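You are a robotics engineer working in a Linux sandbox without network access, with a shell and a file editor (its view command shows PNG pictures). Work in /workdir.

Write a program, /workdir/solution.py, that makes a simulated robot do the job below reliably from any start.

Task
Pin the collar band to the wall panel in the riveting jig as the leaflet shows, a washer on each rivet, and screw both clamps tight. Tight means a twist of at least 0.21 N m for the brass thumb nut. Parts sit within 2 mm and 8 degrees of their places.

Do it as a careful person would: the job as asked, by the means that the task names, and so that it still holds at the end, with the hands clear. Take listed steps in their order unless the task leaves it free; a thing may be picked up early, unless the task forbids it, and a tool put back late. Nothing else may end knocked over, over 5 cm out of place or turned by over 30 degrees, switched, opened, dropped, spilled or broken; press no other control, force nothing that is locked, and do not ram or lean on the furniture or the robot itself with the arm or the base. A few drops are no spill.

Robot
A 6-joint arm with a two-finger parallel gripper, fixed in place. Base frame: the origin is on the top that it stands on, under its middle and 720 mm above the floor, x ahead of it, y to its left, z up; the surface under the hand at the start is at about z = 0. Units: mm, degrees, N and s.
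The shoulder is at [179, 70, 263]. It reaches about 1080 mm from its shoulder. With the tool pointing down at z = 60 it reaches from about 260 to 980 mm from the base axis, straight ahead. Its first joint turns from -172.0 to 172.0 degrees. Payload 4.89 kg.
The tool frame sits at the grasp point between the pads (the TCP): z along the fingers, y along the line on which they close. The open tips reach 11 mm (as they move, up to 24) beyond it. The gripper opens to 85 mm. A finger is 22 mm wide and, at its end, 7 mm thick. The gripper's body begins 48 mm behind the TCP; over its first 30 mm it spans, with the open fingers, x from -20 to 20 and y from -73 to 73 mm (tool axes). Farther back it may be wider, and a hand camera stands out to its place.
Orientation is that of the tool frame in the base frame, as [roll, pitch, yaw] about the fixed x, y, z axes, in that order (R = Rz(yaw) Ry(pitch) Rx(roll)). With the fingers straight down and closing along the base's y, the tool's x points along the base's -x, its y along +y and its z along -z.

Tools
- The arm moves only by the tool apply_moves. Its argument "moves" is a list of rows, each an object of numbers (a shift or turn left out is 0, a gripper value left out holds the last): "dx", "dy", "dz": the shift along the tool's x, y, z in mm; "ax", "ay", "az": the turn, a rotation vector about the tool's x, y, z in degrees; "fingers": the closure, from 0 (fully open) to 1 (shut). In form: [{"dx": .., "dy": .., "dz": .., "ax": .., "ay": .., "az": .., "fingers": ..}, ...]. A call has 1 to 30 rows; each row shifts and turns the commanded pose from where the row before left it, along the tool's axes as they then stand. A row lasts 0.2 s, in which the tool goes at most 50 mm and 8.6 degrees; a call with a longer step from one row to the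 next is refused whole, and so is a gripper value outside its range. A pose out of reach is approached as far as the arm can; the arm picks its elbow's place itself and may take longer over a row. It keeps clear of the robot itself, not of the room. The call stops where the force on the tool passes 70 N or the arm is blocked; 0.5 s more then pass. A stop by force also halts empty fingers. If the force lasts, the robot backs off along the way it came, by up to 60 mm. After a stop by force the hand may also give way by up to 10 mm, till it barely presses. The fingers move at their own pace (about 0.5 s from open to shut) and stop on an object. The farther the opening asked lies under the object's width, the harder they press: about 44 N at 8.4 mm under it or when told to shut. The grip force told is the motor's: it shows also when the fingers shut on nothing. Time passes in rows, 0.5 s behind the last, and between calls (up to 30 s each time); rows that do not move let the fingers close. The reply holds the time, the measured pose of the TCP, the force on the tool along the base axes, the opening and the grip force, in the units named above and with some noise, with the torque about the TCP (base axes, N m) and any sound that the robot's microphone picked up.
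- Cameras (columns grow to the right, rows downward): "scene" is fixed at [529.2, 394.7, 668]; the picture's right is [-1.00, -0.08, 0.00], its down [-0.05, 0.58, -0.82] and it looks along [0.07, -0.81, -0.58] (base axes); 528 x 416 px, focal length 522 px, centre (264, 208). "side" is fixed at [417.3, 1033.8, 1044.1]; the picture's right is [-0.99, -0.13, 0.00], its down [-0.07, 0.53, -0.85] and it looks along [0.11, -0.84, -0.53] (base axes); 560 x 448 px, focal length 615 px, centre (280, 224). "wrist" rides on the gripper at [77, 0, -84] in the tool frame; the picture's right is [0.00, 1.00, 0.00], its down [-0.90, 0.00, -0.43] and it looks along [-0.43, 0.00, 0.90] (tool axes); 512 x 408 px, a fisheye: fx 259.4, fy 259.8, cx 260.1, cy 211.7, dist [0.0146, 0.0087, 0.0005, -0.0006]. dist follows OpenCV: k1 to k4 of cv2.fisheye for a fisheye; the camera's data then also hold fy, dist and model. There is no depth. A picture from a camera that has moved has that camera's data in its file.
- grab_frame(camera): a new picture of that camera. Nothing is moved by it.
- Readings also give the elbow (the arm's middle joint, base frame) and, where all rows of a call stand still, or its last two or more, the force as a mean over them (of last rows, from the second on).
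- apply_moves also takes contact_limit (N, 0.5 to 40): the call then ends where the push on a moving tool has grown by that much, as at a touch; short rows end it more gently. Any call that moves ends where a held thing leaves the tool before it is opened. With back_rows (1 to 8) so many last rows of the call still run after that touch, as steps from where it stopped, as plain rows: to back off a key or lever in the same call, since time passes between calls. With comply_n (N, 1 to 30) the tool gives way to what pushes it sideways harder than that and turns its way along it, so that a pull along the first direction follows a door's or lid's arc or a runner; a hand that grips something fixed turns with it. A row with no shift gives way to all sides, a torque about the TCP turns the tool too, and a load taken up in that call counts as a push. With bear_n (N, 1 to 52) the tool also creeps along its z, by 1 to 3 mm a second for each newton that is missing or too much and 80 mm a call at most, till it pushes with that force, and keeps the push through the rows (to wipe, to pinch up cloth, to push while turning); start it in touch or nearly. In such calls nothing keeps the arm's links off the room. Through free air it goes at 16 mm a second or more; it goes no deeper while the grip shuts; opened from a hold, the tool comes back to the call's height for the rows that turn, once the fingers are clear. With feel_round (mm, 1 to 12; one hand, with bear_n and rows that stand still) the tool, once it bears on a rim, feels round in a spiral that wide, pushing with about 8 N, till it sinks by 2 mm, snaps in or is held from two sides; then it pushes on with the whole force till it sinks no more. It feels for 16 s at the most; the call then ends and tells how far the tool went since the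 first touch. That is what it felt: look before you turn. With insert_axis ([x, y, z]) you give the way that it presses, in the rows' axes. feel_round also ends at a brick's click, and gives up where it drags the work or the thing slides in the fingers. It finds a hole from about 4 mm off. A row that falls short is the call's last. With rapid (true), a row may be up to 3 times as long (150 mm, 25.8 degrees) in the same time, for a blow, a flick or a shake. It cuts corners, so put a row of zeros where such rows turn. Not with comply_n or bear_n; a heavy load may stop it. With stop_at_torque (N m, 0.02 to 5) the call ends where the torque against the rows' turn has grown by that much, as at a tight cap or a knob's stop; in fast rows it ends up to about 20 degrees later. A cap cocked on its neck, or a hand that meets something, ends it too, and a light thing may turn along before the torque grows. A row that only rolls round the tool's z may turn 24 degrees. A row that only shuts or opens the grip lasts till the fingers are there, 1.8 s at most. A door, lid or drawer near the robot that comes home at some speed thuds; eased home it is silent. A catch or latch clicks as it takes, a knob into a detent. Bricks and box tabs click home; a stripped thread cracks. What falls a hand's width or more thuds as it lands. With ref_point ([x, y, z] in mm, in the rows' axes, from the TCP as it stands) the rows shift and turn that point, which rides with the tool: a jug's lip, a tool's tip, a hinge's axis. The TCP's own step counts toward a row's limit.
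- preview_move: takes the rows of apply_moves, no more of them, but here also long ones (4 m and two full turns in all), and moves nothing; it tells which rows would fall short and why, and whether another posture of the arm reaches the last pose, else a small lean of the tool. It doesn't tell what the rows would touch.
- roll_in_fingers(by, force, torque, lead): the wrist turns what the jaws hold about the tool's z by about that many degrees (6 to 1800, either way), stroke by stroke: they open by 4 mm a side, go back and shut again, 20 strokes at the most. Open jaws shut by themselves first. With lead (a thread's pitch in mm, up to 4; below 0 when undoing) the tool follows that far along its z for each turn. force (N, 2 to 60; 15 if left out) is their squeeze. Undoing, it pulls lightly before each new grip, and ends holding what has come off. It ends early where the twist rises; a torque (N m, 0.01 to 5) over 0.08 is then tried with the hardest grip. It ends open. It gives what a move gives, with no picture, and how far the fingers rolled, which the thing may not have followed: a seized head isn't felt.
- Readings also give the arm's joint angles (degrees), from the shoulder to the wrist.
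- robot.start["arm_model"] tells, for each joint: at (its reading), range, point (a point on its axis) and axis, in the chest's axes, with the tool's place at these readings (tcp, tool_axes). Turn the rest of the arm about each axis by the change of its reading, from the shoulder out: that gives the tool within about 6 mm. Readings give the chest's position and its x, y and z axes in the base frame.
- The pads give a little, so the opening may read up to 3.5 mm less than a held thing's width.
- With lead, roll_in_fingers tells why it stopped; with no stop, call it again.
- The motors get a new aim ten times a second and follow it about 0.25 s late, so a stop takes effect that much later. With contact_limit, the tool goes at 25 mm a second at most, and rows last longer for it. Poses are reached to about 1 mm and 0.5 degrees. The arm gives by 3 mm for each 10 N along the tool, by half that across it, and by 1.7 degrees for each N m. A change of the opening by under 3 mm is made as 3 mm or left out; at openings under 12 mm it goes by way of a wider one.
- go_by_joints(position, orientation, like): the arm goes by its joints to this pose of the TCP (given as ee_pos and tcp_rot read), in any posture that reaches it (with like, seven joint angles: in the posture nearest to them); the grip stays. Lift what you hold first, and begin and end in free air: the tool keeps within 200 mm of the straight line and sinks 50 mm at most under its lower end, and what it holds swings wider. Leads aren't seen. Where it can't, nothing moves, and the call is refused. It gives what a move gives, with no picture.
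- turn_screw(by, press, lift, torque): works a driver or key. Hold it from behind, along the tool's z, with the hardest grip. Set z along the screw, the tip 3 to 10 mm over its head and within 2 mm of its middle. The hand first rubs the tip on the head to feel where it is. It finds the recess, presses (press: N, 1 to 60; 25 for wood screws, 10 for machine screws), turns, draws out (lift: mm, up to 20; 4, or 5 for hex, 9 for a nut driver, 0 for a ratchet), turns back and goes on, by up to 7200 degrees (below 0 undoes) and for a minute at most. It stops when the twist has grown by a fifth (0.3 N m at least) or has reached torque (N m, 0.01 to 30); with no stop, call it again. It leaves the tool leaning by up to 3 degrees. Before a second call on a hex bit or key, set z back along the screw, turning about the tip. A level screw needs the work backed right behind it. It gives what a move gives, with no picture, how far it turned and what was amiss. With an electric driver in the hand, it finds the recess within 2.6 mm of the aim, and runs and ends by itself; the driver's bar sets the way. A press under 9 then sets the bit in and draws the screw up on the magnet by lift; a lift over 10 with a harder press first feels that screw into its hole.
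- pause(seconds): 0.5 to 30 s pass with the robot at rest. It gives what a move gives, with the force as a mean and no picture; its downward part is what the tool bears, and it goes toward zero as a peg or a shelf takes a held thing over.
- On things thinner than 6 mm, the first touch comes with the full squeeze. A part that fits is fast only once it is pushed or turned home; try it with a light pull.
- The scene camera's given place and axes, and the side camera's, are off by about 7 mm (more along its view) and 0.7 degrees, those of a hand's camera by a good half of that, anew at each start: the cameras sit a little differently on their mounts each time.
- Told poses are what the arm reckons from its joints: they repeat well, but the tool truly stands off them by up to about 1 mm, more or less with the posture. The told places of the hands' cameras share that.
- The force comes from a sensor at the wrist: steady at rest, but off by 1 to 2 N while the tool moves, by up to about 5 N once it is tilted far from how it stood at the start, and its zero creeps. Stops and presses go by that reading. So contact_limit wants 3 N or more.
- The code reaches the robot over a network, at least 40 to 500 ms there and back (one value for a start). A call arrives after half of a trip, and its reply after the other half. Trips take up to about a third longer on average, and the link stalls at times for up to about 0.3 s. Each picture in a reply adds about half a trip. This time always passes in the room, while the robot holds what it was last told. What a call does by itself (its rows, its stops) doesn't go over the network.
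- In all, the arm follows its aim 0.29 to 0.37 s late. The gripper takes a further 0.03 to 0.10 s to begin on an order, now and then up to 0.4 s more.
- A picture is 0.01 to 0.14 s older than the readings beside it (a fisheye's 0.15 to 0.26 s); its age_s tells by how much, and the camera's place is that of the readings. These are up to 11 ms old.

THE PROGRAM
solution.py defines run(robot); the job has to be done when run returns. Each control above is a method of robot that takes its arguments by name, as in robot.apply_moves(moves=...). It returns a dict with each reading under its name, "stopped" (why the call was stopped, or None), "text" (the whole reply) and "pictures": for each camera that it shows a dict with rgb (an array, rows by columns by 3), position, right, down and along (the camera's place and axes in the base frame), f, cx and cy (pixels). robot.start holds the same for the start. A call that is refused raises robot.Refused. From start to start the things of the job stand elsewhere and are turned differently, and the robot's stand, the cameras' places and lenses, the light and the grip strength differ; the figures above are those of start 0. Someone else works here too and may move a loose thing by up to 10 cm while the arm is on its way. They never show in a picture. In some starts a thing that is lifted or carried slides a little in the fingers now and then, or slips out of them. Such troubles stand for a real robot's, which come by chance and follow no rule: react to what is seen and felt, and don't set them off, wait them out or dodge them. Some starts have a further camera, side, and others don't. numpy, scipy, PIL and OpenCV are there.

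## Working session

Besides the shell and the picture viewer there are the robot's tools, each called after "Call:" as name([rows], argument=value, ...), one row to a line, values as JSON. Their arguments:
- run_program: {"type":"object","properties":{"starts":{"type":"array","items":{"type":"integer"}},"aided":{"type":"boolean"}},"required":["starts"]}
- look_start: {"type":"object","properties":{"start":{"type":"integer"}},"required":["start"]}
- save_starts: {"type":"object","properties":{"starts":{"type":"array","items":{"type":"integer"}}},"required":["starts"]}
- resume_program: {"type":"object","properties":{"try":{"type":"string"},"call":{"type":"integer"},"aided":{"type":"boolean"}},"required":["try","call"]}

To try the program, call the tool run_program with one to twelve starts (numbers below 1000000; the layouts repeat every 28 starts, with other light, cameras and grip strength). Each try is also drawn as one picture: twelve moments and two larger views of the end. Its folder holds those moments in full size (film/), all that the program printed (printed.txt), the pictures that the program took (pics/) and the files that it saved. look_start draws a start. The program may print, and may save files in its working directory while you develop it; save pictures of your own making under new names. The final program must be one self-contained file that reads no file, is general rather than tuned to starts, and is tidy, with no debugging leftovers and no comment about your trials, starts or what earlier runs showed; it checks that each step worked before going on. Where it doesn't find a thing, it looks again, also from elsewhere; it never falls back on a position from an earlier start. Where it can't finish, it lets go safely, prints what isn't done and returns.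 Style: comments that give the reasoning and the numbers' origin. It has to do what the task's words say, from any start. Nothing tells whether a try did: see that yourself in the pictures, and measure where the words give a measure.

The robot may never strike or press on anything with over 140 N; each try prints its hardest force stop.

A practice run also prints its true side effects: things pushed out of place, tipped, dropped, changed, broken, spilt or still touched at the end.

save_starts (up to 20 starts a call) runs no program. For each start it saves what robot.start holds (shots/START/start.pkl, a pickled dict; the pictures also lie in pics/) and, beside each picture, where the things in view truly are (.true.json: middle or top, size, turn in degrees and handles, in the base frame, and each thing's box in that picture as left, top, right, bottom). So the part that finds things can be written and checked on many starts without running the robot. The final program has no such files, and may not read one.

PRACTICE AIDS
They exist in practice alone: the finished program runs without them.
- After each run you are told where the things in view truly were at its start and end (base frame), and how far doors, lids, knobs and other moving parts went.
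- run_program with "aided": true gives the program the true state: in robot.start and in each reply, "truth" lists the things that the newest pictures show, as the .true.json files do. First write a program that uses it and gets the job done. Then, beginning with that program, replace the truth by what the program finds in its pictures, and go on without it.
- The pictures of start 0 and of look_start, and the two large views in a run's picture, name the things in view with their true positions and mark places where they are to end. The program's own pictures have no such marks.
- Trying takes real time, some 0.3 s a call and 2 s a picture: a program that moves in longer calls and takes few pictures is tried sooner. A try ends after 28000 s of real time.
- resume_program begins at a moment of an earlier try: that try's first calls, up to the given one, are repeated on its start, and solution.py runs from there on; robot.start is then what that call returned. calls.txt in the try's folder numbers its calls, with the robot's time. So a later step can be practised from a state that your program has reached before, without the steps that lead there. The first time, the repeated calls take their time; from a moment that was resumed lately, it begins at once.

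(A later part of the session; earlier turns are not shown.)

Call:
run_program(starts=[28,30,31,34,35,36,38,49], aided=true)

```text
start 28: the program ran to its end; ended at 1517 s after 717 calls; force stops 0; side effects: none; picture: runs/015_start28/film.png
truly, at the start (base frame, mm): toothed wall panel middle [754.0, -743.0, 28.0], turned 135.0 degrees; lipped collar band middle [829.0, -667.0, 27.0], turned 135.0 degrees; flat-head rivet middle [509.0, -256.0, 23.0], turned 154.0 degrees; copper washer middle [470.0, -314.0, 25.0], turned 135.0 degrees; flat-head rivet middle [456.0, -593.0, 5.0], turned 166.0 degrees; copper washer middle [438.0, -282.0, 25.0], turned 135.0 degrees; flat-head rivet middle [634.0, -335.0, 23.0], turned -86.0 degrees; copper washer middle [405.0, -249.0, 25.0], turned 135.0 degrees; flat-head rivet middle [430.0, -517.0, 23.0], turned 1.0 degrees; copper washer middle [373.0, -217.0, 25.0], turned 135.0 degrees; flat-head rivet middle [491.0, -186.0, 23.0], turned 148.0 degrees; copper washer middle [340.0, -184.0, 25.0], turned 135.0 degrees; strap clamp middle [529.0, -226.0, 18.0], turned -34.0 degrees; strap clamp middle [416.0, -125.0, 18.0], turned -111.0 degrees; brass thumb nut middle [386.0, -385.0, 20.0], turned -38.0 degrees; brass thumb nut middle [584.0, -675.0, 20.0], turned 26.0 degrees
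truly, at the end (base frame, mm): toothed wall panel middle [599.0, -475.0, 38.0], turned 135.0 degrees; lipped collar band middle [622.0, -453.0, 38.0], turned 135.0 degrees; flat-head rivet middle [676.0, -512.0, 38.0], turned 158.0 degrees; copper washer middle [619.0, -456.0, 33.0], turned 127.0 degrees; flat-head rivet middle [563.0, -399.0, 38.0], turned 99.0 degrees; copper washer middle [563.0, -399.0, 33.0], turned 127.0 degrees; flat-head rivet middle [619.0, -456.0, 38.0], turned -88.0 degrees; copper washer middle [591.0, -428.0, 33.0], turned 117.0 degrees; flat-head rivet middle [647.0, -484.0, 38.0], turned 1.0 degrees; copper washer middle [647.0, -484.0, 33.0], turned 114.0 degrees; flat-head rivet middle [591.0, -427.0, 38.0], turned 141.0 degrees; copper washer middle [676.0, -512.0, 33.0], turned 83.0 degrees; strap clamp middle [706.0, -543.0, 37.0], turned -45.0 degrees; strap clamp middle [532.0, -368.0, 37.0], turned 135.0 degrees; brass thumb nut middle [532.0, -369.0, 51.0], turned -72.0 degrees; brass thumb nut middle [706.0, -543.0, 51.0], turned 2.0 degrees
seated 16 sim 1516 real 3527 pics 142 troubles 4

start 30: the program ran to its end; ended at 451 s after 283 calls; force stops 0; side effects: none; picture: runs/015_start30/film.png
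truly, at the start (base frame, mm): toothed wall panel middle [1058.0, -293.0, 28.0], turned -180.0 degrees; lipped collar band middle [1058.0, -186.0, 27.0], turned -180.0 degrees; flat-head rivet middle [501.0, -90.0, 23.0], turned 171.0 degrees; copper washer middle [555.0, -190.0, 25.0], turned -180.0 degrees; flat-head rivet middle [814.0, -394.0, 5.0], turned -172.0 degrees; copper washer middle [509.0, -190.0, 25.0], turned -180.0 degrees; flat-head rivet middle [605.0, -102.0, 23.0], turned 164.0 degrees; copper washer middle [463.0, -190.0, 25.0], turned -180.0 degrees; flat-head rivet middle [382.0, -98.0, 23.0], turned 131.0 degrees; copper washer middle [417.0, -190.0, 25.0], turned -180.0 degrees; flat-head rivet middle [358.0, -359.0, 23.0], turned 8.0 degrees; copper washer middle [371.0, -190.0, 25.0], turned -180.0 degrees; strap clamp middle [601.0, -314.0, 18.0], turned -146.0 degrees; strap clamp middle [442.0, -354.0, 18.0], turned 45.0 degrees; brass thumb nut middle [546.0, -127.0, 20.0], turned -41.0 degrees; brass thumb nut middle [414.0, -283.0, 20.0], turned -52.0 degrees
truly, at the end (base frame, mm): toothed wall panel middle [1058.0, -293.0, 28.0], turned 180.0 degrees; lipped collar band middle [1058.0, -186.0, 27.0], turned 180.0 degrees; flat-head rivet middle [800.0, -184.0, 38.0], turned 171.0 degrees; copper washer middle [555.0, -190.0, 25.0], turned 180.0 degrees; flat-head rivet middle [814.0, -394.0, 5.0], turned -172.0 degrees; copper washer middle [509.0, -190.0, 25.0], turned 180.0 degrees; flat-head rivet middle [720.0, -185.0, 38.0], turned 162.0 degrees; copper washer middle [463.0, -190.0, 25.0], turned 180.0 degrees; flat-head rivet middle [840.0, -185.0, 38.0], turned 127.0 degrees; copper washer middle [417.0, -190.0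, 25.0], turned 180.0 degrees; flat-head rivet middle [760.0, -185.0, 38.0], turned 11.0 degrees; copper washer middle [371.0, -190.0, 25.0], turned 180.0 degrees; strap clamp middle [601.0, -314.0, 18.0], turned -146.0 degrees; strap clamp middle [442.0, -354.0, 18.0], turned 45.0 degrees; brass thumb nut middle [546.0, -127.0, 20.0], turned -41.0 degrees; brass thumb nut middle [414.0, -283.0, 20.0], turned -53.0 degrees
Stopped: ten tries did not bring a rivet to its place
Not in place: rivet, panel, band, washer, washer, washer, washer, washer, clamp, clamp, nut, nut
seated 4 sim 451 real 766 pics 74 troubles 6

start 31: the program ran to its end; ended at 682 s after 313 calls; force stops 0; side effects: none; picture: runs/015_start31/film.png
truly, at the start (base frame, mm): toothed wall panel middle [393.0, -142.0, 28.0], turned -90.0 degrees; lipped collar band middle [286.0, -142.0, 27.0], turned -90.0 degrees; flat-head rivet middle [252.0, -663.0, 23.0], turned 95.0 degrees; copper washer middle [290.0, -645.0, 25.0], turned -90.0 degrees; flat-head rivet middle [460.0, -507.0, 23.0], turned 146.0 degrees; copper washer middle [290.0, -691.0, 25.0], turned -90.0 degrees; flat-head rivet middle [343.0, -673.0, 23.0], turned 52.0 degrees; copper washer middle [290.0, -737.0, 25.0], turned -90.0 degrees; flat-head rivet middle [488.0, -727.0, 5.0], turned -128.0 degrees; copper washer middle [290.0, -783.0, 25.0], turned -90.0 degrees; flat-head rivet middle [197.0, -762.0, 23.0], turned -20.0 degrees; copper washer middle [290.0, -829.0, 25.0], turned -90.0 degrees; strap clamp middle [431.0, -810.0, 21.0], turned 76.0 degrees; strap clamp middle [349.0, -751.0, 23.0], turned -27.0 degrees; brass thumb nut middle [220.0, -164.0, 20.0], turned -127.0 degrees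; brass thumb nut middle [411.0, -536.0, 20.0], turned -158.0 degrees
truly, at the end (base frame, mm): toothed wall panel middle [392.0, -142.0, 28.0], turned -90.0 degrees; lipped collar band middle [286.0, -142.0, 27.0], turned -90.0 degrees; flat-head rivet middle [284.0, -400.0, 38.0], turned 87.0 degrees; copper washer middle [290.0, -645.0, 25.0], turned -90.0 degrees; flat-head rivet middle [285.0, -480.0, 38.0], turned 127.0 degrees; copper washer middle [290.0, -691.0, 25.0], turned -90.0 degrees; flat-head rivet middle [285.0, -440.0, 38.0], turned 39.0 degrees; copper washer middle [290.0, -737.0, 25.0], turned -90.0 degrees; flat-head rivet middle [440.0, -620.0, 17.0], turned -34.0 degrees; copper washer middle [290.0, -783.0, 25.0], turned -90.0 degrees; flat-head rivet middle [284.0, -360.0, 38.0], turned -25.0 degrees; copper washer middle [290.0, -829.0, 25.0], turned -90.0 degrees; strap clamp middle [431.0, -810.0, 21.0], turned 76.0 degrees; strap clamp middle [414.0, -730.0, 19.0], turned 47.0 degrees; brass thumb nut middle [220.0, -164.0, 20.0], turned -127.0 degrees; brass thumb nut middle [411.0, -536.0, 20.0], turned -158.0 degrees
Stopped: ten tries did not bring a rivet to its place
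Not in place: rivet, panel, band, washer, washer, washer, washer, washer, clamp, clamp, nut, nut
seated 4 sim 682 real 1163 pics 88 troubles 5

start 34: the program ran to its end; ended at 1183 s after 557 calls; force stops 0; side effects: none; picture: runs/015_start34/film.png
truly, at the start (base frame, mm): toothed wall panel middle [1058.0, -193.0, 28.0], turned 180.0 degrees; lipped collar band middle [1058.0, -86.0, 27.0], turned 180.0 degrees; flat-head rivet middle [500.0, -141.0, 31.0], turned 7.0 degrees; copper washer middle [555.0, -90.0, 25.0], turned -180.0 degrees; flat-head rivet middle [655.0, 15.0, 23.0], turned -159.0 degrees; copper washer middle [509.0, -90.0, 25.0], turned -180.0 degrees; flat-head rivet middle [533.0, -38.0, 23.0], turned -41.0 degrees; copper washer middle [463.0, -90.0, 25.0], turned -180.0 degrees; flat-head rivet middle [552.0, -211.0, 17.0], turned -45.0 degrees; copper washer middle [417.0, -90.0, 25.0], turned -180.0 degrees; flat-head rivet middle [540.0, -2.0, 23.0], turned -15.0 degrees; copper washer middle [371.0, -90.0, 25.0], turned -180.0 degrees; strap clamp middle [591.0, -241.0, 18.0], turned -159.0 degrees; strap clamp middle [435.0, -231.0, 18.0], turned 62.0 degrees; brass thumb nut middle [776.0, -250.0, 20.0], turned 37.0 degrees; brass thumb nut middle [962.0, -18.0, 20.0], turned 155.0 degrees
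truly, at the end (base frame, mm): toothed wall panel middle [760.0, -112.0, 38.0], turned 180.0 degrees; lipped collar band middle [760.0, -81.0, 38.0], turned -180.0 degrees; flat-head rivet middle [840.0, -85.0, 38.0], turned 12.0 degrees; copper washer middle [720.0, -85.0, 33.0], turned 178.0 degrees; flat-head rivet middle [800.0, -85.0, 38.0], turned -163.0 degrees; copper washer middle [680.0, -85.0, 33.0], turned -148.0 degrees; flat-head rivet middle [760.0, -85.0, 38.0], turned -35.0 degrees; copper washer middle [840.0, -85.0, 33.0], turned 180.0 degrees; flat-head rivet middle [720.0, -85.0, 38.0], turned -165.0 degrees; copper washer middle [760.0, -85.0, 33.0], turned -136.0 degrees; flat-head rivet middle [680.0, -85.0, 38.0], turned -16.0 degrees; copper washer middle [800.0, -85.0, 33.0], turned -128.0 degrees; strap clamp middle [884.0, -86.0, 37.0], turned 0.0 degrees; strap clamp middle [635.0, -84.0, 37.0], turned -180.0 degrees; brass thumb nut middle [883.0, -85.0, 51.0], turned 5.0 degrees; brass thumb nut middle [637.0, -85.0, 51.0], turned 126.0 degrees
seated 16 sim 1183 real 3126 pics 108 troubles 0

start 35: the program ran to its end; ended at 1464 s after 782 calls; force stops 0; side effects: none; picture: runs/015_start35/film.png
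truly, at the start (base frame, mm): toothed wall panel middle [1058.0, -143.0, 28.0], turned 180.0 degrees; lipped collar band middle [1058.0, -36.0, 27.0], turned 180.0 degrees; flat-head rivet middle [496.0, 37.0, 23.0], turned -93.0 degrees; copper washer middle [555.0, -40.0, 25.0], turned 180.0 degrees; flat-head rivet middle [770.0, -190.0, 23.0], turned -15.0 degrees; copper washer middle [509.0, -40.0, 25.0], turned 180.0 degrees; flat-head rivet middle [624.0, -201.0, 23.0], turned 72.0 degrees; copper washer middle [463.0, -40.0, 25.0], turned 180.0 degrees; flat-head rivet middle [470.0, -3.0, 23.0], turned -93.0 degrees; copper washer middle [417.0, -40.0, 25.0], turned 180.0 degrees; flat-head rivet middle [435.0, -207.0, 23.0], turned 5.0 degrees; copper washer middle [371.0, -40.0, 25.0], turned 180.0 degrees; strap clamp middle [447.0, 68.0, 18.0], turned -171.0 degrees; strap clamp middle [698.0, -224.0, 16.0], turned 146.0 degrees; brass thumb nut middle [997.0, 18.0, 20.0], turned -179.0 degrees; brass thumb nut middle [709.0, 52.0, 20.0], turned -167.0 degrees
truly, at the end (base frame, mm): toothed wall panel middle [760.0, -62.0, 38.0], turned -180.0 degrees; lipped collar band middle [760.0, -31.0, 38.0], turned -180.0 degrees; flat-head rivet middle [760.0, -35.0, 38.0], turned -91.0 degrees; copper washer middle [760.0, -35.0, 33.0], turned 168.0 degrees; flat-head rivet middle [800.0, -35.0, 38.0], turned -10.0 degrees; copper washer middle [841.0, -35.0, 33.0], turned -149.0 degrees; flat-head rivet middle [840.0, -35.0, 38.0], turned 75.0 degrees; copper washer middle [680.0, -35.0, 33.0], turned 140.0 degrees; flat-head rivet middle [680.0, -35.0, 38.0], turned -108.0 degrees; copper washer middle [800.0, -35.0, 33.0], turned 150.0 degrees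; flat-head rivet middle [720.0, -35.0, 38.0], turned 4.0 degrees; copper washer middle [720.0, -35.0, 33.0], turned 153.0 degrees; strap clamp middle [884.0, -35.0, 37.0], turned 0.0 degrees; strap clamp middle [636.0, -35.0, 37.0], turned -180.0 degrees; brass thumb nut middle [637.0, -35.0, 51.0], turned 164.0 degrees; brass thumb nut middle [883.0, -35.0, 51.0], turned 164.0 degrees
seated 16 sim 1464 real 3583 pics 123 troubles 2

start 36: the program ran to its end; ended at 1291 s after 673 calls; force stops 0; side effects: none; picture: runs/015_start36/film.png
truly, at the start (base frame, mm): toothed wall panel middle [754.0, -743.0, 28.0], turned 135.0 degrees; lipped collar band middle [829.0, -667.0, 27.0], turned 135.0 degrees; flat-head rivet middle [554.0, -268.0, 23.0], turned 155.0 degrees; copper washer middle [470.0, -314.0, 25.0], turned 135.0 degrees; flat-head rivet middle [250.0, -329.0, 23.0], turned 25.0 degrees; copper washer middle [438.0, -282.0, 25.0], turned 135.0 degrees; flat-head rivet middle [395.0, -504.0, 11.0], turned -120.0 degrees; copper washer middle [405.0, -249.0, 25.0], turned 135.0 degrees; flat-head rivet middle [447.0, -178.0, 23.0], turned 75.0 degrees; copper washer middle [373.0, -217.0, 25.0], turned 135.0 degrees; flat-head rivet middle [384.0, -471.0, 23.0], turned 12.0 degrees; copper washer middle [340.0, -184.0, 25.0], turned 135.0 degrees; strap clamp middle [309.0, -402.0, 17.0], turned 25.0 degrees; strap clamp middle [248.0, -244.0, 18.0], turned 72.0 degrees; brass thumb nut middle [814.0, -542.0, 20.0], turned -7.0 degrees; brass thumb nut middle [622.0, -338.0, 20.0], turned 58.0 degrees
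truly, at the end (base frame, mm): toothed wall panel middle [599.0, -475.0, 38.0], turned 135.0 degrees; lipped collar band middle [622.0, -453.0, 38.0], turned 135.0 degrees; flat-head rivet middle [675.0, -512.0, 38.0], turned 150.0 degrees; copper washer middle [563.0, -399.0, 33.0], turned 126.0 degrees; flat-head rivet middle [591.0, -427.0, 38.0], turned 17.0 degrees; copper washer middle [591.0, -427.0, 33.0], turned 81.0 degrees; flat-head rivet middle [619.0, -456.0, 38.0], turned -121.0 degrees; copper washer middle [619.0, -456.0, 33.0], turned 110.0 degrees; flat-head rivet middle [563.0, -399.0, 38.0], turned 81.0 degrees; copper washer middle [647.0, -484.0, 33.0], turned 128.0 degrees; flat-head rivet middle [647.0, -484.0, 38.0], turned 16.0 degrees; copper washer middle [675.0, -512.0, 33.0], turned 83.0 degrees; strap clamp middle [531.0, -368.0, 37.0], turned 135.0 degrees; strap clamp middle [706.0, -543.0, 37.0], turned -45.0 degrees; brass thumb nut middle [532.0, -369.0, 51.0], turned -35.0 degrees; brass thumb nut middle [706.0, -543.0, 51.0], turned 24.0 degrees
seated 16 sim 1291 real 3543 pics 119 troubles 1

start 38: the program ran to its end; ended at 1401 s after 625 calls; force stops 0; side effects: none; picture: runs/015_start38/film.png
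truly, at the start (base frame, mm): toothed wall panel middle [1058.0, -293.0, 28.0], turned 180.0 degrees; lipped collar band middle [1058.0, -186.0, 27.0], turned 180.0 degrees; flat-head rivet middle [349.0, -321.0, 23.0], turned 71.0 degrees; copper washer middle [555.0, -190.0, 25.0], turned 180.0 degrees; flat-head rivet middle [597.0, -369.0, 23.0], turned -89.0 degrees; copper washer middle [509.0, -190.0, 25.0], turned 180.0 degrees; flat-head rivet middle [504.0, -136.0, 23.0], turned 163.0 degrees; copper washer middle [463.0, -190.0, 25.0], turned 180.0 degrees; flat-head rivet middle [375.0, -152.0, 23.0], turned 95.0 degrees; copper washer middle [417.0, -190.0, 25.0], turned 180.0 degrees; flat-head rivet middle [526.0, -279.0, 23.0], turned 23.0 degrees; copper washer middle [371.0, -190.0, 25.0], turned 180.0 degrees; strap clamp middle [553.0, -329.0, 18.0], turned -61.0 degrees; strap clamp middle [452.0, -385.0, 6.0], turned -178.0 degrees; brass thumb nut middle [974.0, -83.0, 20.0], turned 123.0 degrees; brass thumb nut middle [713.0, -360.0, 20.0], turned -44.0 degrees
truly, at the end (base frame, mm): toothed wall panel middle [760.0, -212.0, 38.0], turned 180.0 degrees; lipped collar band middle [760.0, -180.0, 38.0], turned 180.0 degrees; flat-head rivet middle [840.0, -185.0, 38.0], turned 75.0 degrees; copper washer middle [680.0, -184.0, 33.0], turned 172.0 degrees; flat-head rivet middle [760.0, -185.0, 38.0], turned -88.0 degrees; copper washer middle [720.0, -185.0, 33.0], turned 151.0 degrees; flat-head rivet middle [800.0, -184.0, 38.0], turned 157.0 degrees; copper washer middle [840.0, -184.0, 33.0], turned -174.0 degrees; flat-head rivet middle [680.0, -184.0, 38.0], turned 105.0 degrees; copper washer middle [800.0, -184.0, 33.0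], turned 173.0 degrees; flat-head rivet middle [720.0, -184.0, 38.0], turned 26.0 degrees; copper washer middle [760.0, -185.0, 33.0], turned 159.0 degrees; strap clamp middle [884.0, -185.0, 37.0], turned 0.0 degrees; strap clamp middle [636.0, -185.0, 37.0], turned 180.0 degrees; brass thumb nut middle [637.0, -185.0, 51.0], turned 69.0 degrees; brass thumb nut middle [883.0, -185.0, 51.0], turned -82.0 degrees
seated 16 sim 1401 real 3368 pics 123 troubles 1

start 49: the program ran to its end; ended at 1555 s after 591 calls; force stops 0; side effects: none; picture: runs/015_start49/film.png
truly, at the start (base frame, mm): toothed wall panel middle [1058.0, -293.0, 28.0], turned 180.0 degrees; lipped collar band middle [1058.0, -186.0, 27.0], turned 180.0 degrees; flat-head rivet middle [541.0, -106.0, 23.0], turned 130.0 degrees; copper washer middle [555.0, -190.0, 25.0], turned 180.0 degrees; flat-head rivet middle [553.0, -273.0, 23.0], turned 114.0 degrees; copper washer middle [509.0, -190.0, 25.0], turned 180.0 degrees; flat-head rivet middle [464.0, -344.0, 23.0], turned 34.0 degrees; copper washer middle [463.0, -190.0, 25.0], turned 180.0 degrees; flat-head rivet middle [386.0, -135.0, 23.0], turned -81.0 degrees; copper washer middle [417.0, -190.0, 25.0], turned 180.0 degrees; flat-head rivet middle [441.0, -94.0, 23.0], turned -100.0 degrees; copper washer middle [371.0, -190.0, 25.0], turned 180.0 degrees; strap clamp middle [363.0, -334.0, 18.0], turned -97.0 degrees; strap clamp middle [592.0, -384.0, 6.0], turned -8.0 degrees; brass thumb nut middle [1022.0, -106.0, 20.0], turned -124.0 degrees; brass thumb nut middle [780.0, -380.0, 13.0], turned -139.0 degrees
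truly, at the end (base frame, mm): toothed wall panel middle [760.0, -212.0, 38.0], turned 180.0 degrees; lipped collar band middle [760.0, -181.0, 38.0], turned -180.0 degrees; flat-head rivet middle [760.0, -185.0, 38.0], turned 125.0 degrees; copper washer middle [680.0, -185.0, 33.0], turned -160.0 degrees; flat-head rivet middle [680.0, -185.0, 38.0], turned 112.0 degrees; copper washer middle [720.0, -185.0, 33.0], turned -145.0 degrees; flat-head rivet middle [800.0, -184.0, 38.0], turned 33.0 degrees; copper washer middle [800.0, -184.0, 33.0], turned -137.0 degrees; flat-head rivet middle [720.0, -185.0, 38.0], turned -87.0 degrees; copper washer middle [840.0, -185.0, 33.0], turned -157.0 degrees; flat-head rivet middle [840.0, -184.0, 38.0], turned -91.0 degrees; copper washer middle [760.0, -185.0, 33.0], turned -135.0 degrees; strap clamp middle [884.0, -184.0, 37.0], turned 1.0 degrees; strap clamp middle [636.0, -184.0, 37.0], turned 180.0 degrees; brass thumb nut middle [883.0, -184.0, 51.0], turned -107.0 degrees; brass thumb nut middle [637.0, -184.0, 51.0], turned -160.0 degrees
seated 16 sim 1554 real 3593 pics 114 troubles 0
```

```bash
cd /workdir && for s in 28 30 31 35 36 38; do echo "--- $s"; grep -E -B1 "TROUBLE|STOP|survey|felt" runs/015_start$s/log.txt | grep -v "^--" | grep -v "twist" | grep -vE " (roll|again) " | cut -c1-190; done
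```

```text
--- 28
  220 c140 p31 in 3.2 of 1.5 True [0.0, 0.3, 0.9] [0.06, 0.09, 0.01]
  221 c141 p31 TROUBLE the rivet did not go on
  285 c180 p38 sits rivet 0.6 0.78
  298 c186 p41 TROUBLE the fingers have no room at the rivet
  341 c197 p45 sits rivet 0.2 0.83
  353 c201 p47 TROUBLE the rivet is not where it was seen
  625 c349 p76 sits panel 0.7 0.84
  625 c349 p76 survey 0
 1280 c666 p131 sits nut 1.3 0.76
 1287 c670 p133 TROUBLE the nut is not where it was seen
--- 30
  142 c93 p21 in 3.6 of 1.5 True [-0.3, 0.0, 0.9] [-0.01, -0.01, 0.01]
  143 c94 p21 TROUBLE the rivet did not go on
  314 c212 p43 sits rivet 0.8 0.76
  327 c218 p46 TROUBLE the fingers have no room at the rivet
  349 c228 p50 sits rivet 0.6 0.73
  361 c234 p53 TROUBLE the fingers have no room at the rivet
  381 c244 p57 sits rivet 0.5 0.77
  388 c248 p59 TROUBLE the washer is not where it was seen
  403 c258 p63 sits rivet 0.4 0.73
  415 c264 p66 TROUBLE the fingers have no room at the rivet
  434 c274 p70 sits rivet 0.3 0.88
  442 c278 p72 TROUBLE the rivet is not where it was seen
--- 31
  318 c172 p40 confirm [0.5 1.2 0. ] 0.57 0.59
  323 c174 p40 STOP stopped in row 1: the arm was blocked (forearm on something outside); the commanded pose is now the measured one 14.7 
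  325 c175 p40 STOP stopped in row 1: the arm was blocked (forearm on something outside); the commanded pose is now the measured one 14.7 
  327 c176 p40 STOP stopped in row 1: the arm was blocked (forearm on something outside); the commanded pose is now the measured one 14.7 
  329 c177 p40 STOP stopped in row 1: the arm was blocked (forearm on something outside); the commanded pose is now the measured one 14.7 
  332 c179 p40 STOP stopped in row 1: the arm was blocked (forearm on something outside); the commanded pose is now the measured one 14.7 
  334 c180 p40 STOP stopped in row 1: the arm was blocked (forearm on something outside); the commanded pose is now the measured one 14.7 
  336 c181 p40 STOP stopped in row 1: the arm was blocked (forearm on something outside); the commanded pose is now the measured one 14.7 
  340 c182 p40 STOP stopped in row 15: the arm was blocked (forearm on something outside); the commanded pose is now the measured one 14.7 
  340 c182 p40 down stopped in row 15: the arm was blocked (forearm on something outside); the commanded pose is now the measured one [ 31.9  -5.  -15.6]
  340 c182 p40 TROUBLE the fingers met something beside the rivet
  364 c193 p44 sits rivet 0.3 0.8
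  364 c193 p44 survey 0
  430 c217 p56 TROUBLE the rivet is not where it was seen
  456 c227 p60 sits rivet 0.4 0.8
  456 c227 p60 survey 0
  513 c251 p72 TROUBLE the rivet is not where it was seen
  576 c271 p80 confirm [-1.5  1.1  0. ] 0.76 0.58
  580 c273 p80 STOP stopped in row 1: the arm was blocked (forearm on something outside); the commanded pose is now the measured one 14.7 
  582 c274 p80 STOP stopped in row 1: the arm was blocked (forearm on something outside); the commanded pose is now the measured one 14.7 
  584 c275 p80 STOP stopped in row 1: the arm was blocked (forearm on something outside); the commanded pose is now the measured one 14.7 
  586 c276 p80 STOP stopped in row 1: the arm was blocked (forearm on something outside); the commanded pose is now the measured one 14.7 
  589 c278 p80 STOP stopped in row 1: the arm was blocked (forearm on something outside); the commanded pose is now the measured one 14.7 
  591 c279 p80 STOP stopped in row 1: the arm was blocked (forearm on something outside); the commanded pose is now the measured one 14.7 
  593 c280 p80 STOP stopped in row 1: the arm was blocked (forearm on something outside); the commanded pose is now the measured one 14.7 
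  599 c281 p80 STOP stopped in row 23: the arm was blocked (forearm on something outside); the commanded pose is now the measured one 14.7 
  599 c281 p80 down stopped in row 23: the arm was blocked (forearm on something outside); the commanded pose is now the measured one [ 28.1  -5.9 -12. ]
  599 c281 p80 TROUBLE the fingers met something beside the rivet
  657 c302 p88 confirm [-1.1  0.9  0. ] 0.67 0.54
  661 c304 p88 STOP stopped in row 1: the arm was blocked (forearm on something outside); the commanded pose is now the measured one 14.7 
  663 c305 p88 STOP stopped in row 1: the arm was blocked (forearm on something outside); the commanded pose is now the measured one 14.7 
  665 c306 p88 STOP stopped in row 1: the arm was blocked (forearm on something outside); the commanded pose is now the measured one 14.7 
  667 c307 p88 STOP stopped in row 1: the arm was blocked (forearm on something outside); the commanded pose is now the measured one 14.7 
  670 c309 p88 STOP stopped in row 1: the arm was blocked (forearm on something outside); the commanded pose is now the measured one 14.7 
  672 c310 p88 STOP stopped in row 1: the arm was blocked (forearm on something outside); the commanded pose is now the measured one 14.7 
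  674 c311 p88 STOP stopped in row 1: the arm was blocked (forearm on something outside); the commanded pose is now the measured one 14.7 
  680 c312 p88 STOP stopped in row 19: the arm was blocked (forearm on something outside); the commanded pose is now the measured one 14.7 
  680 c312 p88 down stopped in row 19: the arm was blocked (forearm on something outside); the commanded pose is now the measured one [ 27.9  -7.5 -15.2]
  680 c312 p88 TROUBLE the fingers met something beside the rivet
--- 35
  202 c144 p26 in 3.6 of 1.5 True [-0.1, 0.4, 0.8] [-0.06, 0.03, 0.02]
  203 c145 p26 TROUBLE the rivet did not go on
  425 c322 p52 in 3.1 of 1.5 True [-0.1, 0.3, 0.1] [-0.09, 0.04, -0.01]
  427 c323 p52 TROUBLE the rivet did not go on
 1270 c768 p122 in 10.0 of 11.0 True [-0.7, -1.5, -0.6] [-0.02, -0.04, -0.03]
 1276 c769 p122 STOP stopped in row 2: it sank and bears again, or is held from two sides; the commanded pose is now the measured one 26.7 
 1276 c769 p122 felt 6.9 [0.3 1. ]  | stopped in row 2: it sank and bears again, or is held from two sides; the commanded pose is now the measured one
--- 36
  208 c164 p31 in 2.1 of 1.5 True [0.9, 1.1, 0.3] [-0.2, 0.14, 0.01]
  209 c165 p31 TROUBLE the rivet did not go on
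  398 c305 p55 sits panel 0.4 0.81
  398 c305 p55 survey 0
--- 38
  198 c120 p26 in 4.0 of 1.5 True [0.5, 1.5, 1.0] [-0.23, 0.07, 0.0]
  200 c121 p26 TROUBLE the rivet did not go on
  449 c261 p55 sits panel 0.6 0.84
  449 c261 p55 survey 0
```

```bash
cd /workdir && grep -v "anchor" runs/015_start28/log.txt | sed -n 22,75p | cut -c1-170; echo; grep -v anchor runs/015_start31/log.txt | grep -B3 -A3 "==" | sed -n 28,60p | cut -c1-170
```

```text
  178 c102 p26 off [[0.1, -0.1], [0.1, -0.1]]
  180 c103 p26 in 4.0 of 1.5 True [0.3, -0.3, 1.8] [0.03, -0.01, 0.03]
  182 c105 p27 load [-0.3  0.1 -0.  -0.  -0.   0. ] 0.73 [ 0.1  0.  -3.5 -0.   8.   0. ] 0.59 true [-0.1 -0.1  3.3] tilt 7/0
  186 c109 p27 off [[-0.2, 0.1], [-0.1, 0.2]]
  188 c110 p27 in 4.1 of 1.5 True [0.3, 0.1, 1.2] [-0.01, 0.02, 0.0]
  189 c112 p28 load [ 0.   0.1  0.  -0.   0.   0. ] 0.73 [ 0.   0.1 -0.9 -0.   2.7  0. ] 0.81 true [-0.2 -0.1  2.6] tilt 7/0
  193 c116 p28 off [[0.2, 0.1], [0.2, 0.2]]
  195 c117 p28 in 3.8 of 1.5 True [0.3, 0.1, 1.4] [0.01, 0.04, 0.02]
  196 c119 p29 load [ 0.2  0.1  0.  -0.1  0.1  0. ] 0.7 [ 0.   0.1 -0.4 -0.1  2.1  0. ] 0.65 true [-0.3 -0.4  2.7] tilt 7/0
  199 c121 p29 off [[-0.1, -0.2], [-0.0, -0.1]]
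  201 c122 p29 in 4.1 of 1.5 True [0.2, -0.8, 1.2] [0.09, 0.02, 0.01]
  202 c124 p30 load [-0.3  0.  -0.   0.   0.1 -0. ] 0.77 [-0.   0.  -0.5  0.   0.4 -0. ] 0.77 true [0.2 0.  2.6] tilt 7/1
  205 c127 p30 off [[0.2, -0.2], [0.3, -0.0]]
  207 c128 p30 in 4.1 of 1.5 True [0.3, -0.2, 1.3] [0.03, 0.01, 0.02]
  208 c130 p31 load [-0. -0. -0.  0.  0. -0.] 0.67 [-0.  -0.  -0.1  0.  -0.4 -0. ] 0.59 true [ 0.2 -0.7  3.2] tilt 7/1
  218 c139 p31 off [[-0.6, -0.2], [-0.5, -0.1]]
  220 c140 p31 in 3.2 of 1.5 True [0.0, 0.3, 0.9] [0.06, 0.09, 0.01]
  221 c141 p31 TROUBLE the rivet did not go on
  231 c145 p31 set down 3.9 True
  240 c151 p33 sits rivet 0.2 0.23
  240 c151 p33 sits rivet 0.1 0.28
  240 c151 p33 sits rivet 0.4 0.32
  240 c151 p33 sits rivet 0.8 0.28
  240 c151 p33 sits rivet 0.7 0.28
  240 c151 p33 sits rivet 2.1 0.26
  240 c151 p33 sits rivet 0.5 0.72
  240 c151 p33 sits rivet 0.6 0.77
  251 c155 p35 == rivet [ 74.7 -95.6  22.5] 0 (319, 0.98, 0.83, True, 2) True 0 0
  256 c158 p36 confirm [0.1 0.3 0. ] 0.72 0.83
  269 c168 p36 down None [-0.3  0.5  0.3]
  270 c169 p36 shut 6.5 32.4 [0.5, 0.0, 0.5]
  275 c172 p37 load [-0.3  0.3 -0.  -0.1  0.1  0. ] 0.78 [-0.   0.3 -0.6 -0.1  0.3  0. ] 0.74 true [ 0.2  0.1 -0.1] tilt 0/0
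  279 c176 p37 off [[-0.0, 0.2], [-0.0, 0.2]]
  282 c177 p37 in -1.1 of 1.5 False [0.4, -0.1, 0.6] [0.01, 0.04, 0.03]
  285 c180 p38 sits rivet 0.6 0.78
  298 c186 p41 TROUBLE the fingers have no room at the rivet
  341 c197 p45 sits rivet 1.7 0.37
  341 c197 p45 sits rivet 0.5 0.22
  341 c197 p45 sits rivet 0.8 0.35
  341 c197 p45 sits rivet 1.1 0.25
  341 c197 p45 sits rivet 0.4 0.85
  341 c197 p45 sits rivet 0.3 0.77
  341 c197 p45 sits rivet 0.2 0.83
  353 c201 p47 TROUBLE the rivet is not where it was seen
  368 c211 p51 sits rivet 0.2 0.32
  368 c211 p51 sits rivet 1.3 0.18
  368 c211 p51 sits rivet 0.5 0.35
  368 c211 p51 sits rivet 1.0 0.12
  368 c211 p51 sits rivet 0.5 0.81
  368 c211 p51 sits rivet 0.4 0.71
  368 c211 p51 sits rivet 0.4 0.85
  381 c215 p53 == rivet [280.1 -97.9  22.5] 0 (311, 0.97, 0.71, True, 2) True 3 0
  386 c218 p54 confirm [0.1 0.1 0. ] 0.73 0.71
  392 c221 p54 down None [0.  0.3 0. ]

  208 c126 p30 shut 6.4 36.5 [0.2, 0.0, 1.5]
--
  216 c131 p31 off [[0.2, -0.1], [0.3, 0.0]]
  218 c132 p31 in -1.5 of 1.5 False [0.1, -0.7, 1.3] [0.12, 0.0, 0.01]
  221 c135 p32 sits rivet 0.7 0.75
  232 c141 p35 == rivet [287.3 202.7   4.5] 100 (486, 0.96, 0.49, True, 3) False 3 35
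  263 c145 p36 confirm [0.2 0.5 0. ] 0.59 0.49
  275 c155 p36 down None [-0.3  0.5 -0.5]
  276 c156 p36 shut 6.1 36.8 [-1.1, -1.2, -0.2]
  290 c160 p36 set down 0.0 False
  303 c168 p39 == rivet [180.2 154.4  16.5] 100 (454, 0.95, 0.59, True, 3) False 3 55
  318 c172 p40 confirm [0.5 1.2 0. ] 0.57 0.59
  323 c174 p40 STOP stopped in row 1: the arm was blocked (forearm on something outside); the commanded pose is now the measured one 14.7 
  325 c175 p40 STOP stopped in row 1: the arm was blocked (forearm on something outside); the commanded pose is now the measured one 14.7 
--
  537 c261 p76 sits rivet 0.5 0.83
  537 c261 p76 sits rivet 0.2 0.8
  537 c261 p76 sits rivet 0.2 0.73
  558 c267 p79 == rivet [180.1 154.1  16.5] 100 (477, 0.96, 0.58, True, 3) False 6 55
  576 c271 p80 confirm [-1.5  1.1  0. ] 0.76 0.58
  580 c273 p80 STOP stopped in row 1: the arm was blocked (forearm on something outside); the commanded pose is now the measured one 14.7 
  582 c274 p80 STOP stopped in row 1: the arm was blocked (forearm on something outside); the commanded pose is now the measured one 14.7 
--
  623 c292 p84 sits rivet 0.4 0.81
  623 c292 p84 sits rivet 0.1 0.62
  623 c292 p84 sits rivet 0.3 0.79
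  639 c298 p87 == rivet [180.1 153.8  16.5] 100 (482, 0.97, 0.54, True, 3) False 12 55
  657 c302 p88 confirm [-1.1  0.9  0. ] 0.67 0.54
  661 c304 p88 STOP stopped in row 1: the arm was blocked (forearm on something outside); the commanded pose is now the measured one 14.7 
  663 c305 p88 STOP stopped in row 1: the arm was blocked (forearm on something outside); the commanded pose is now the measured one 14.7 
```

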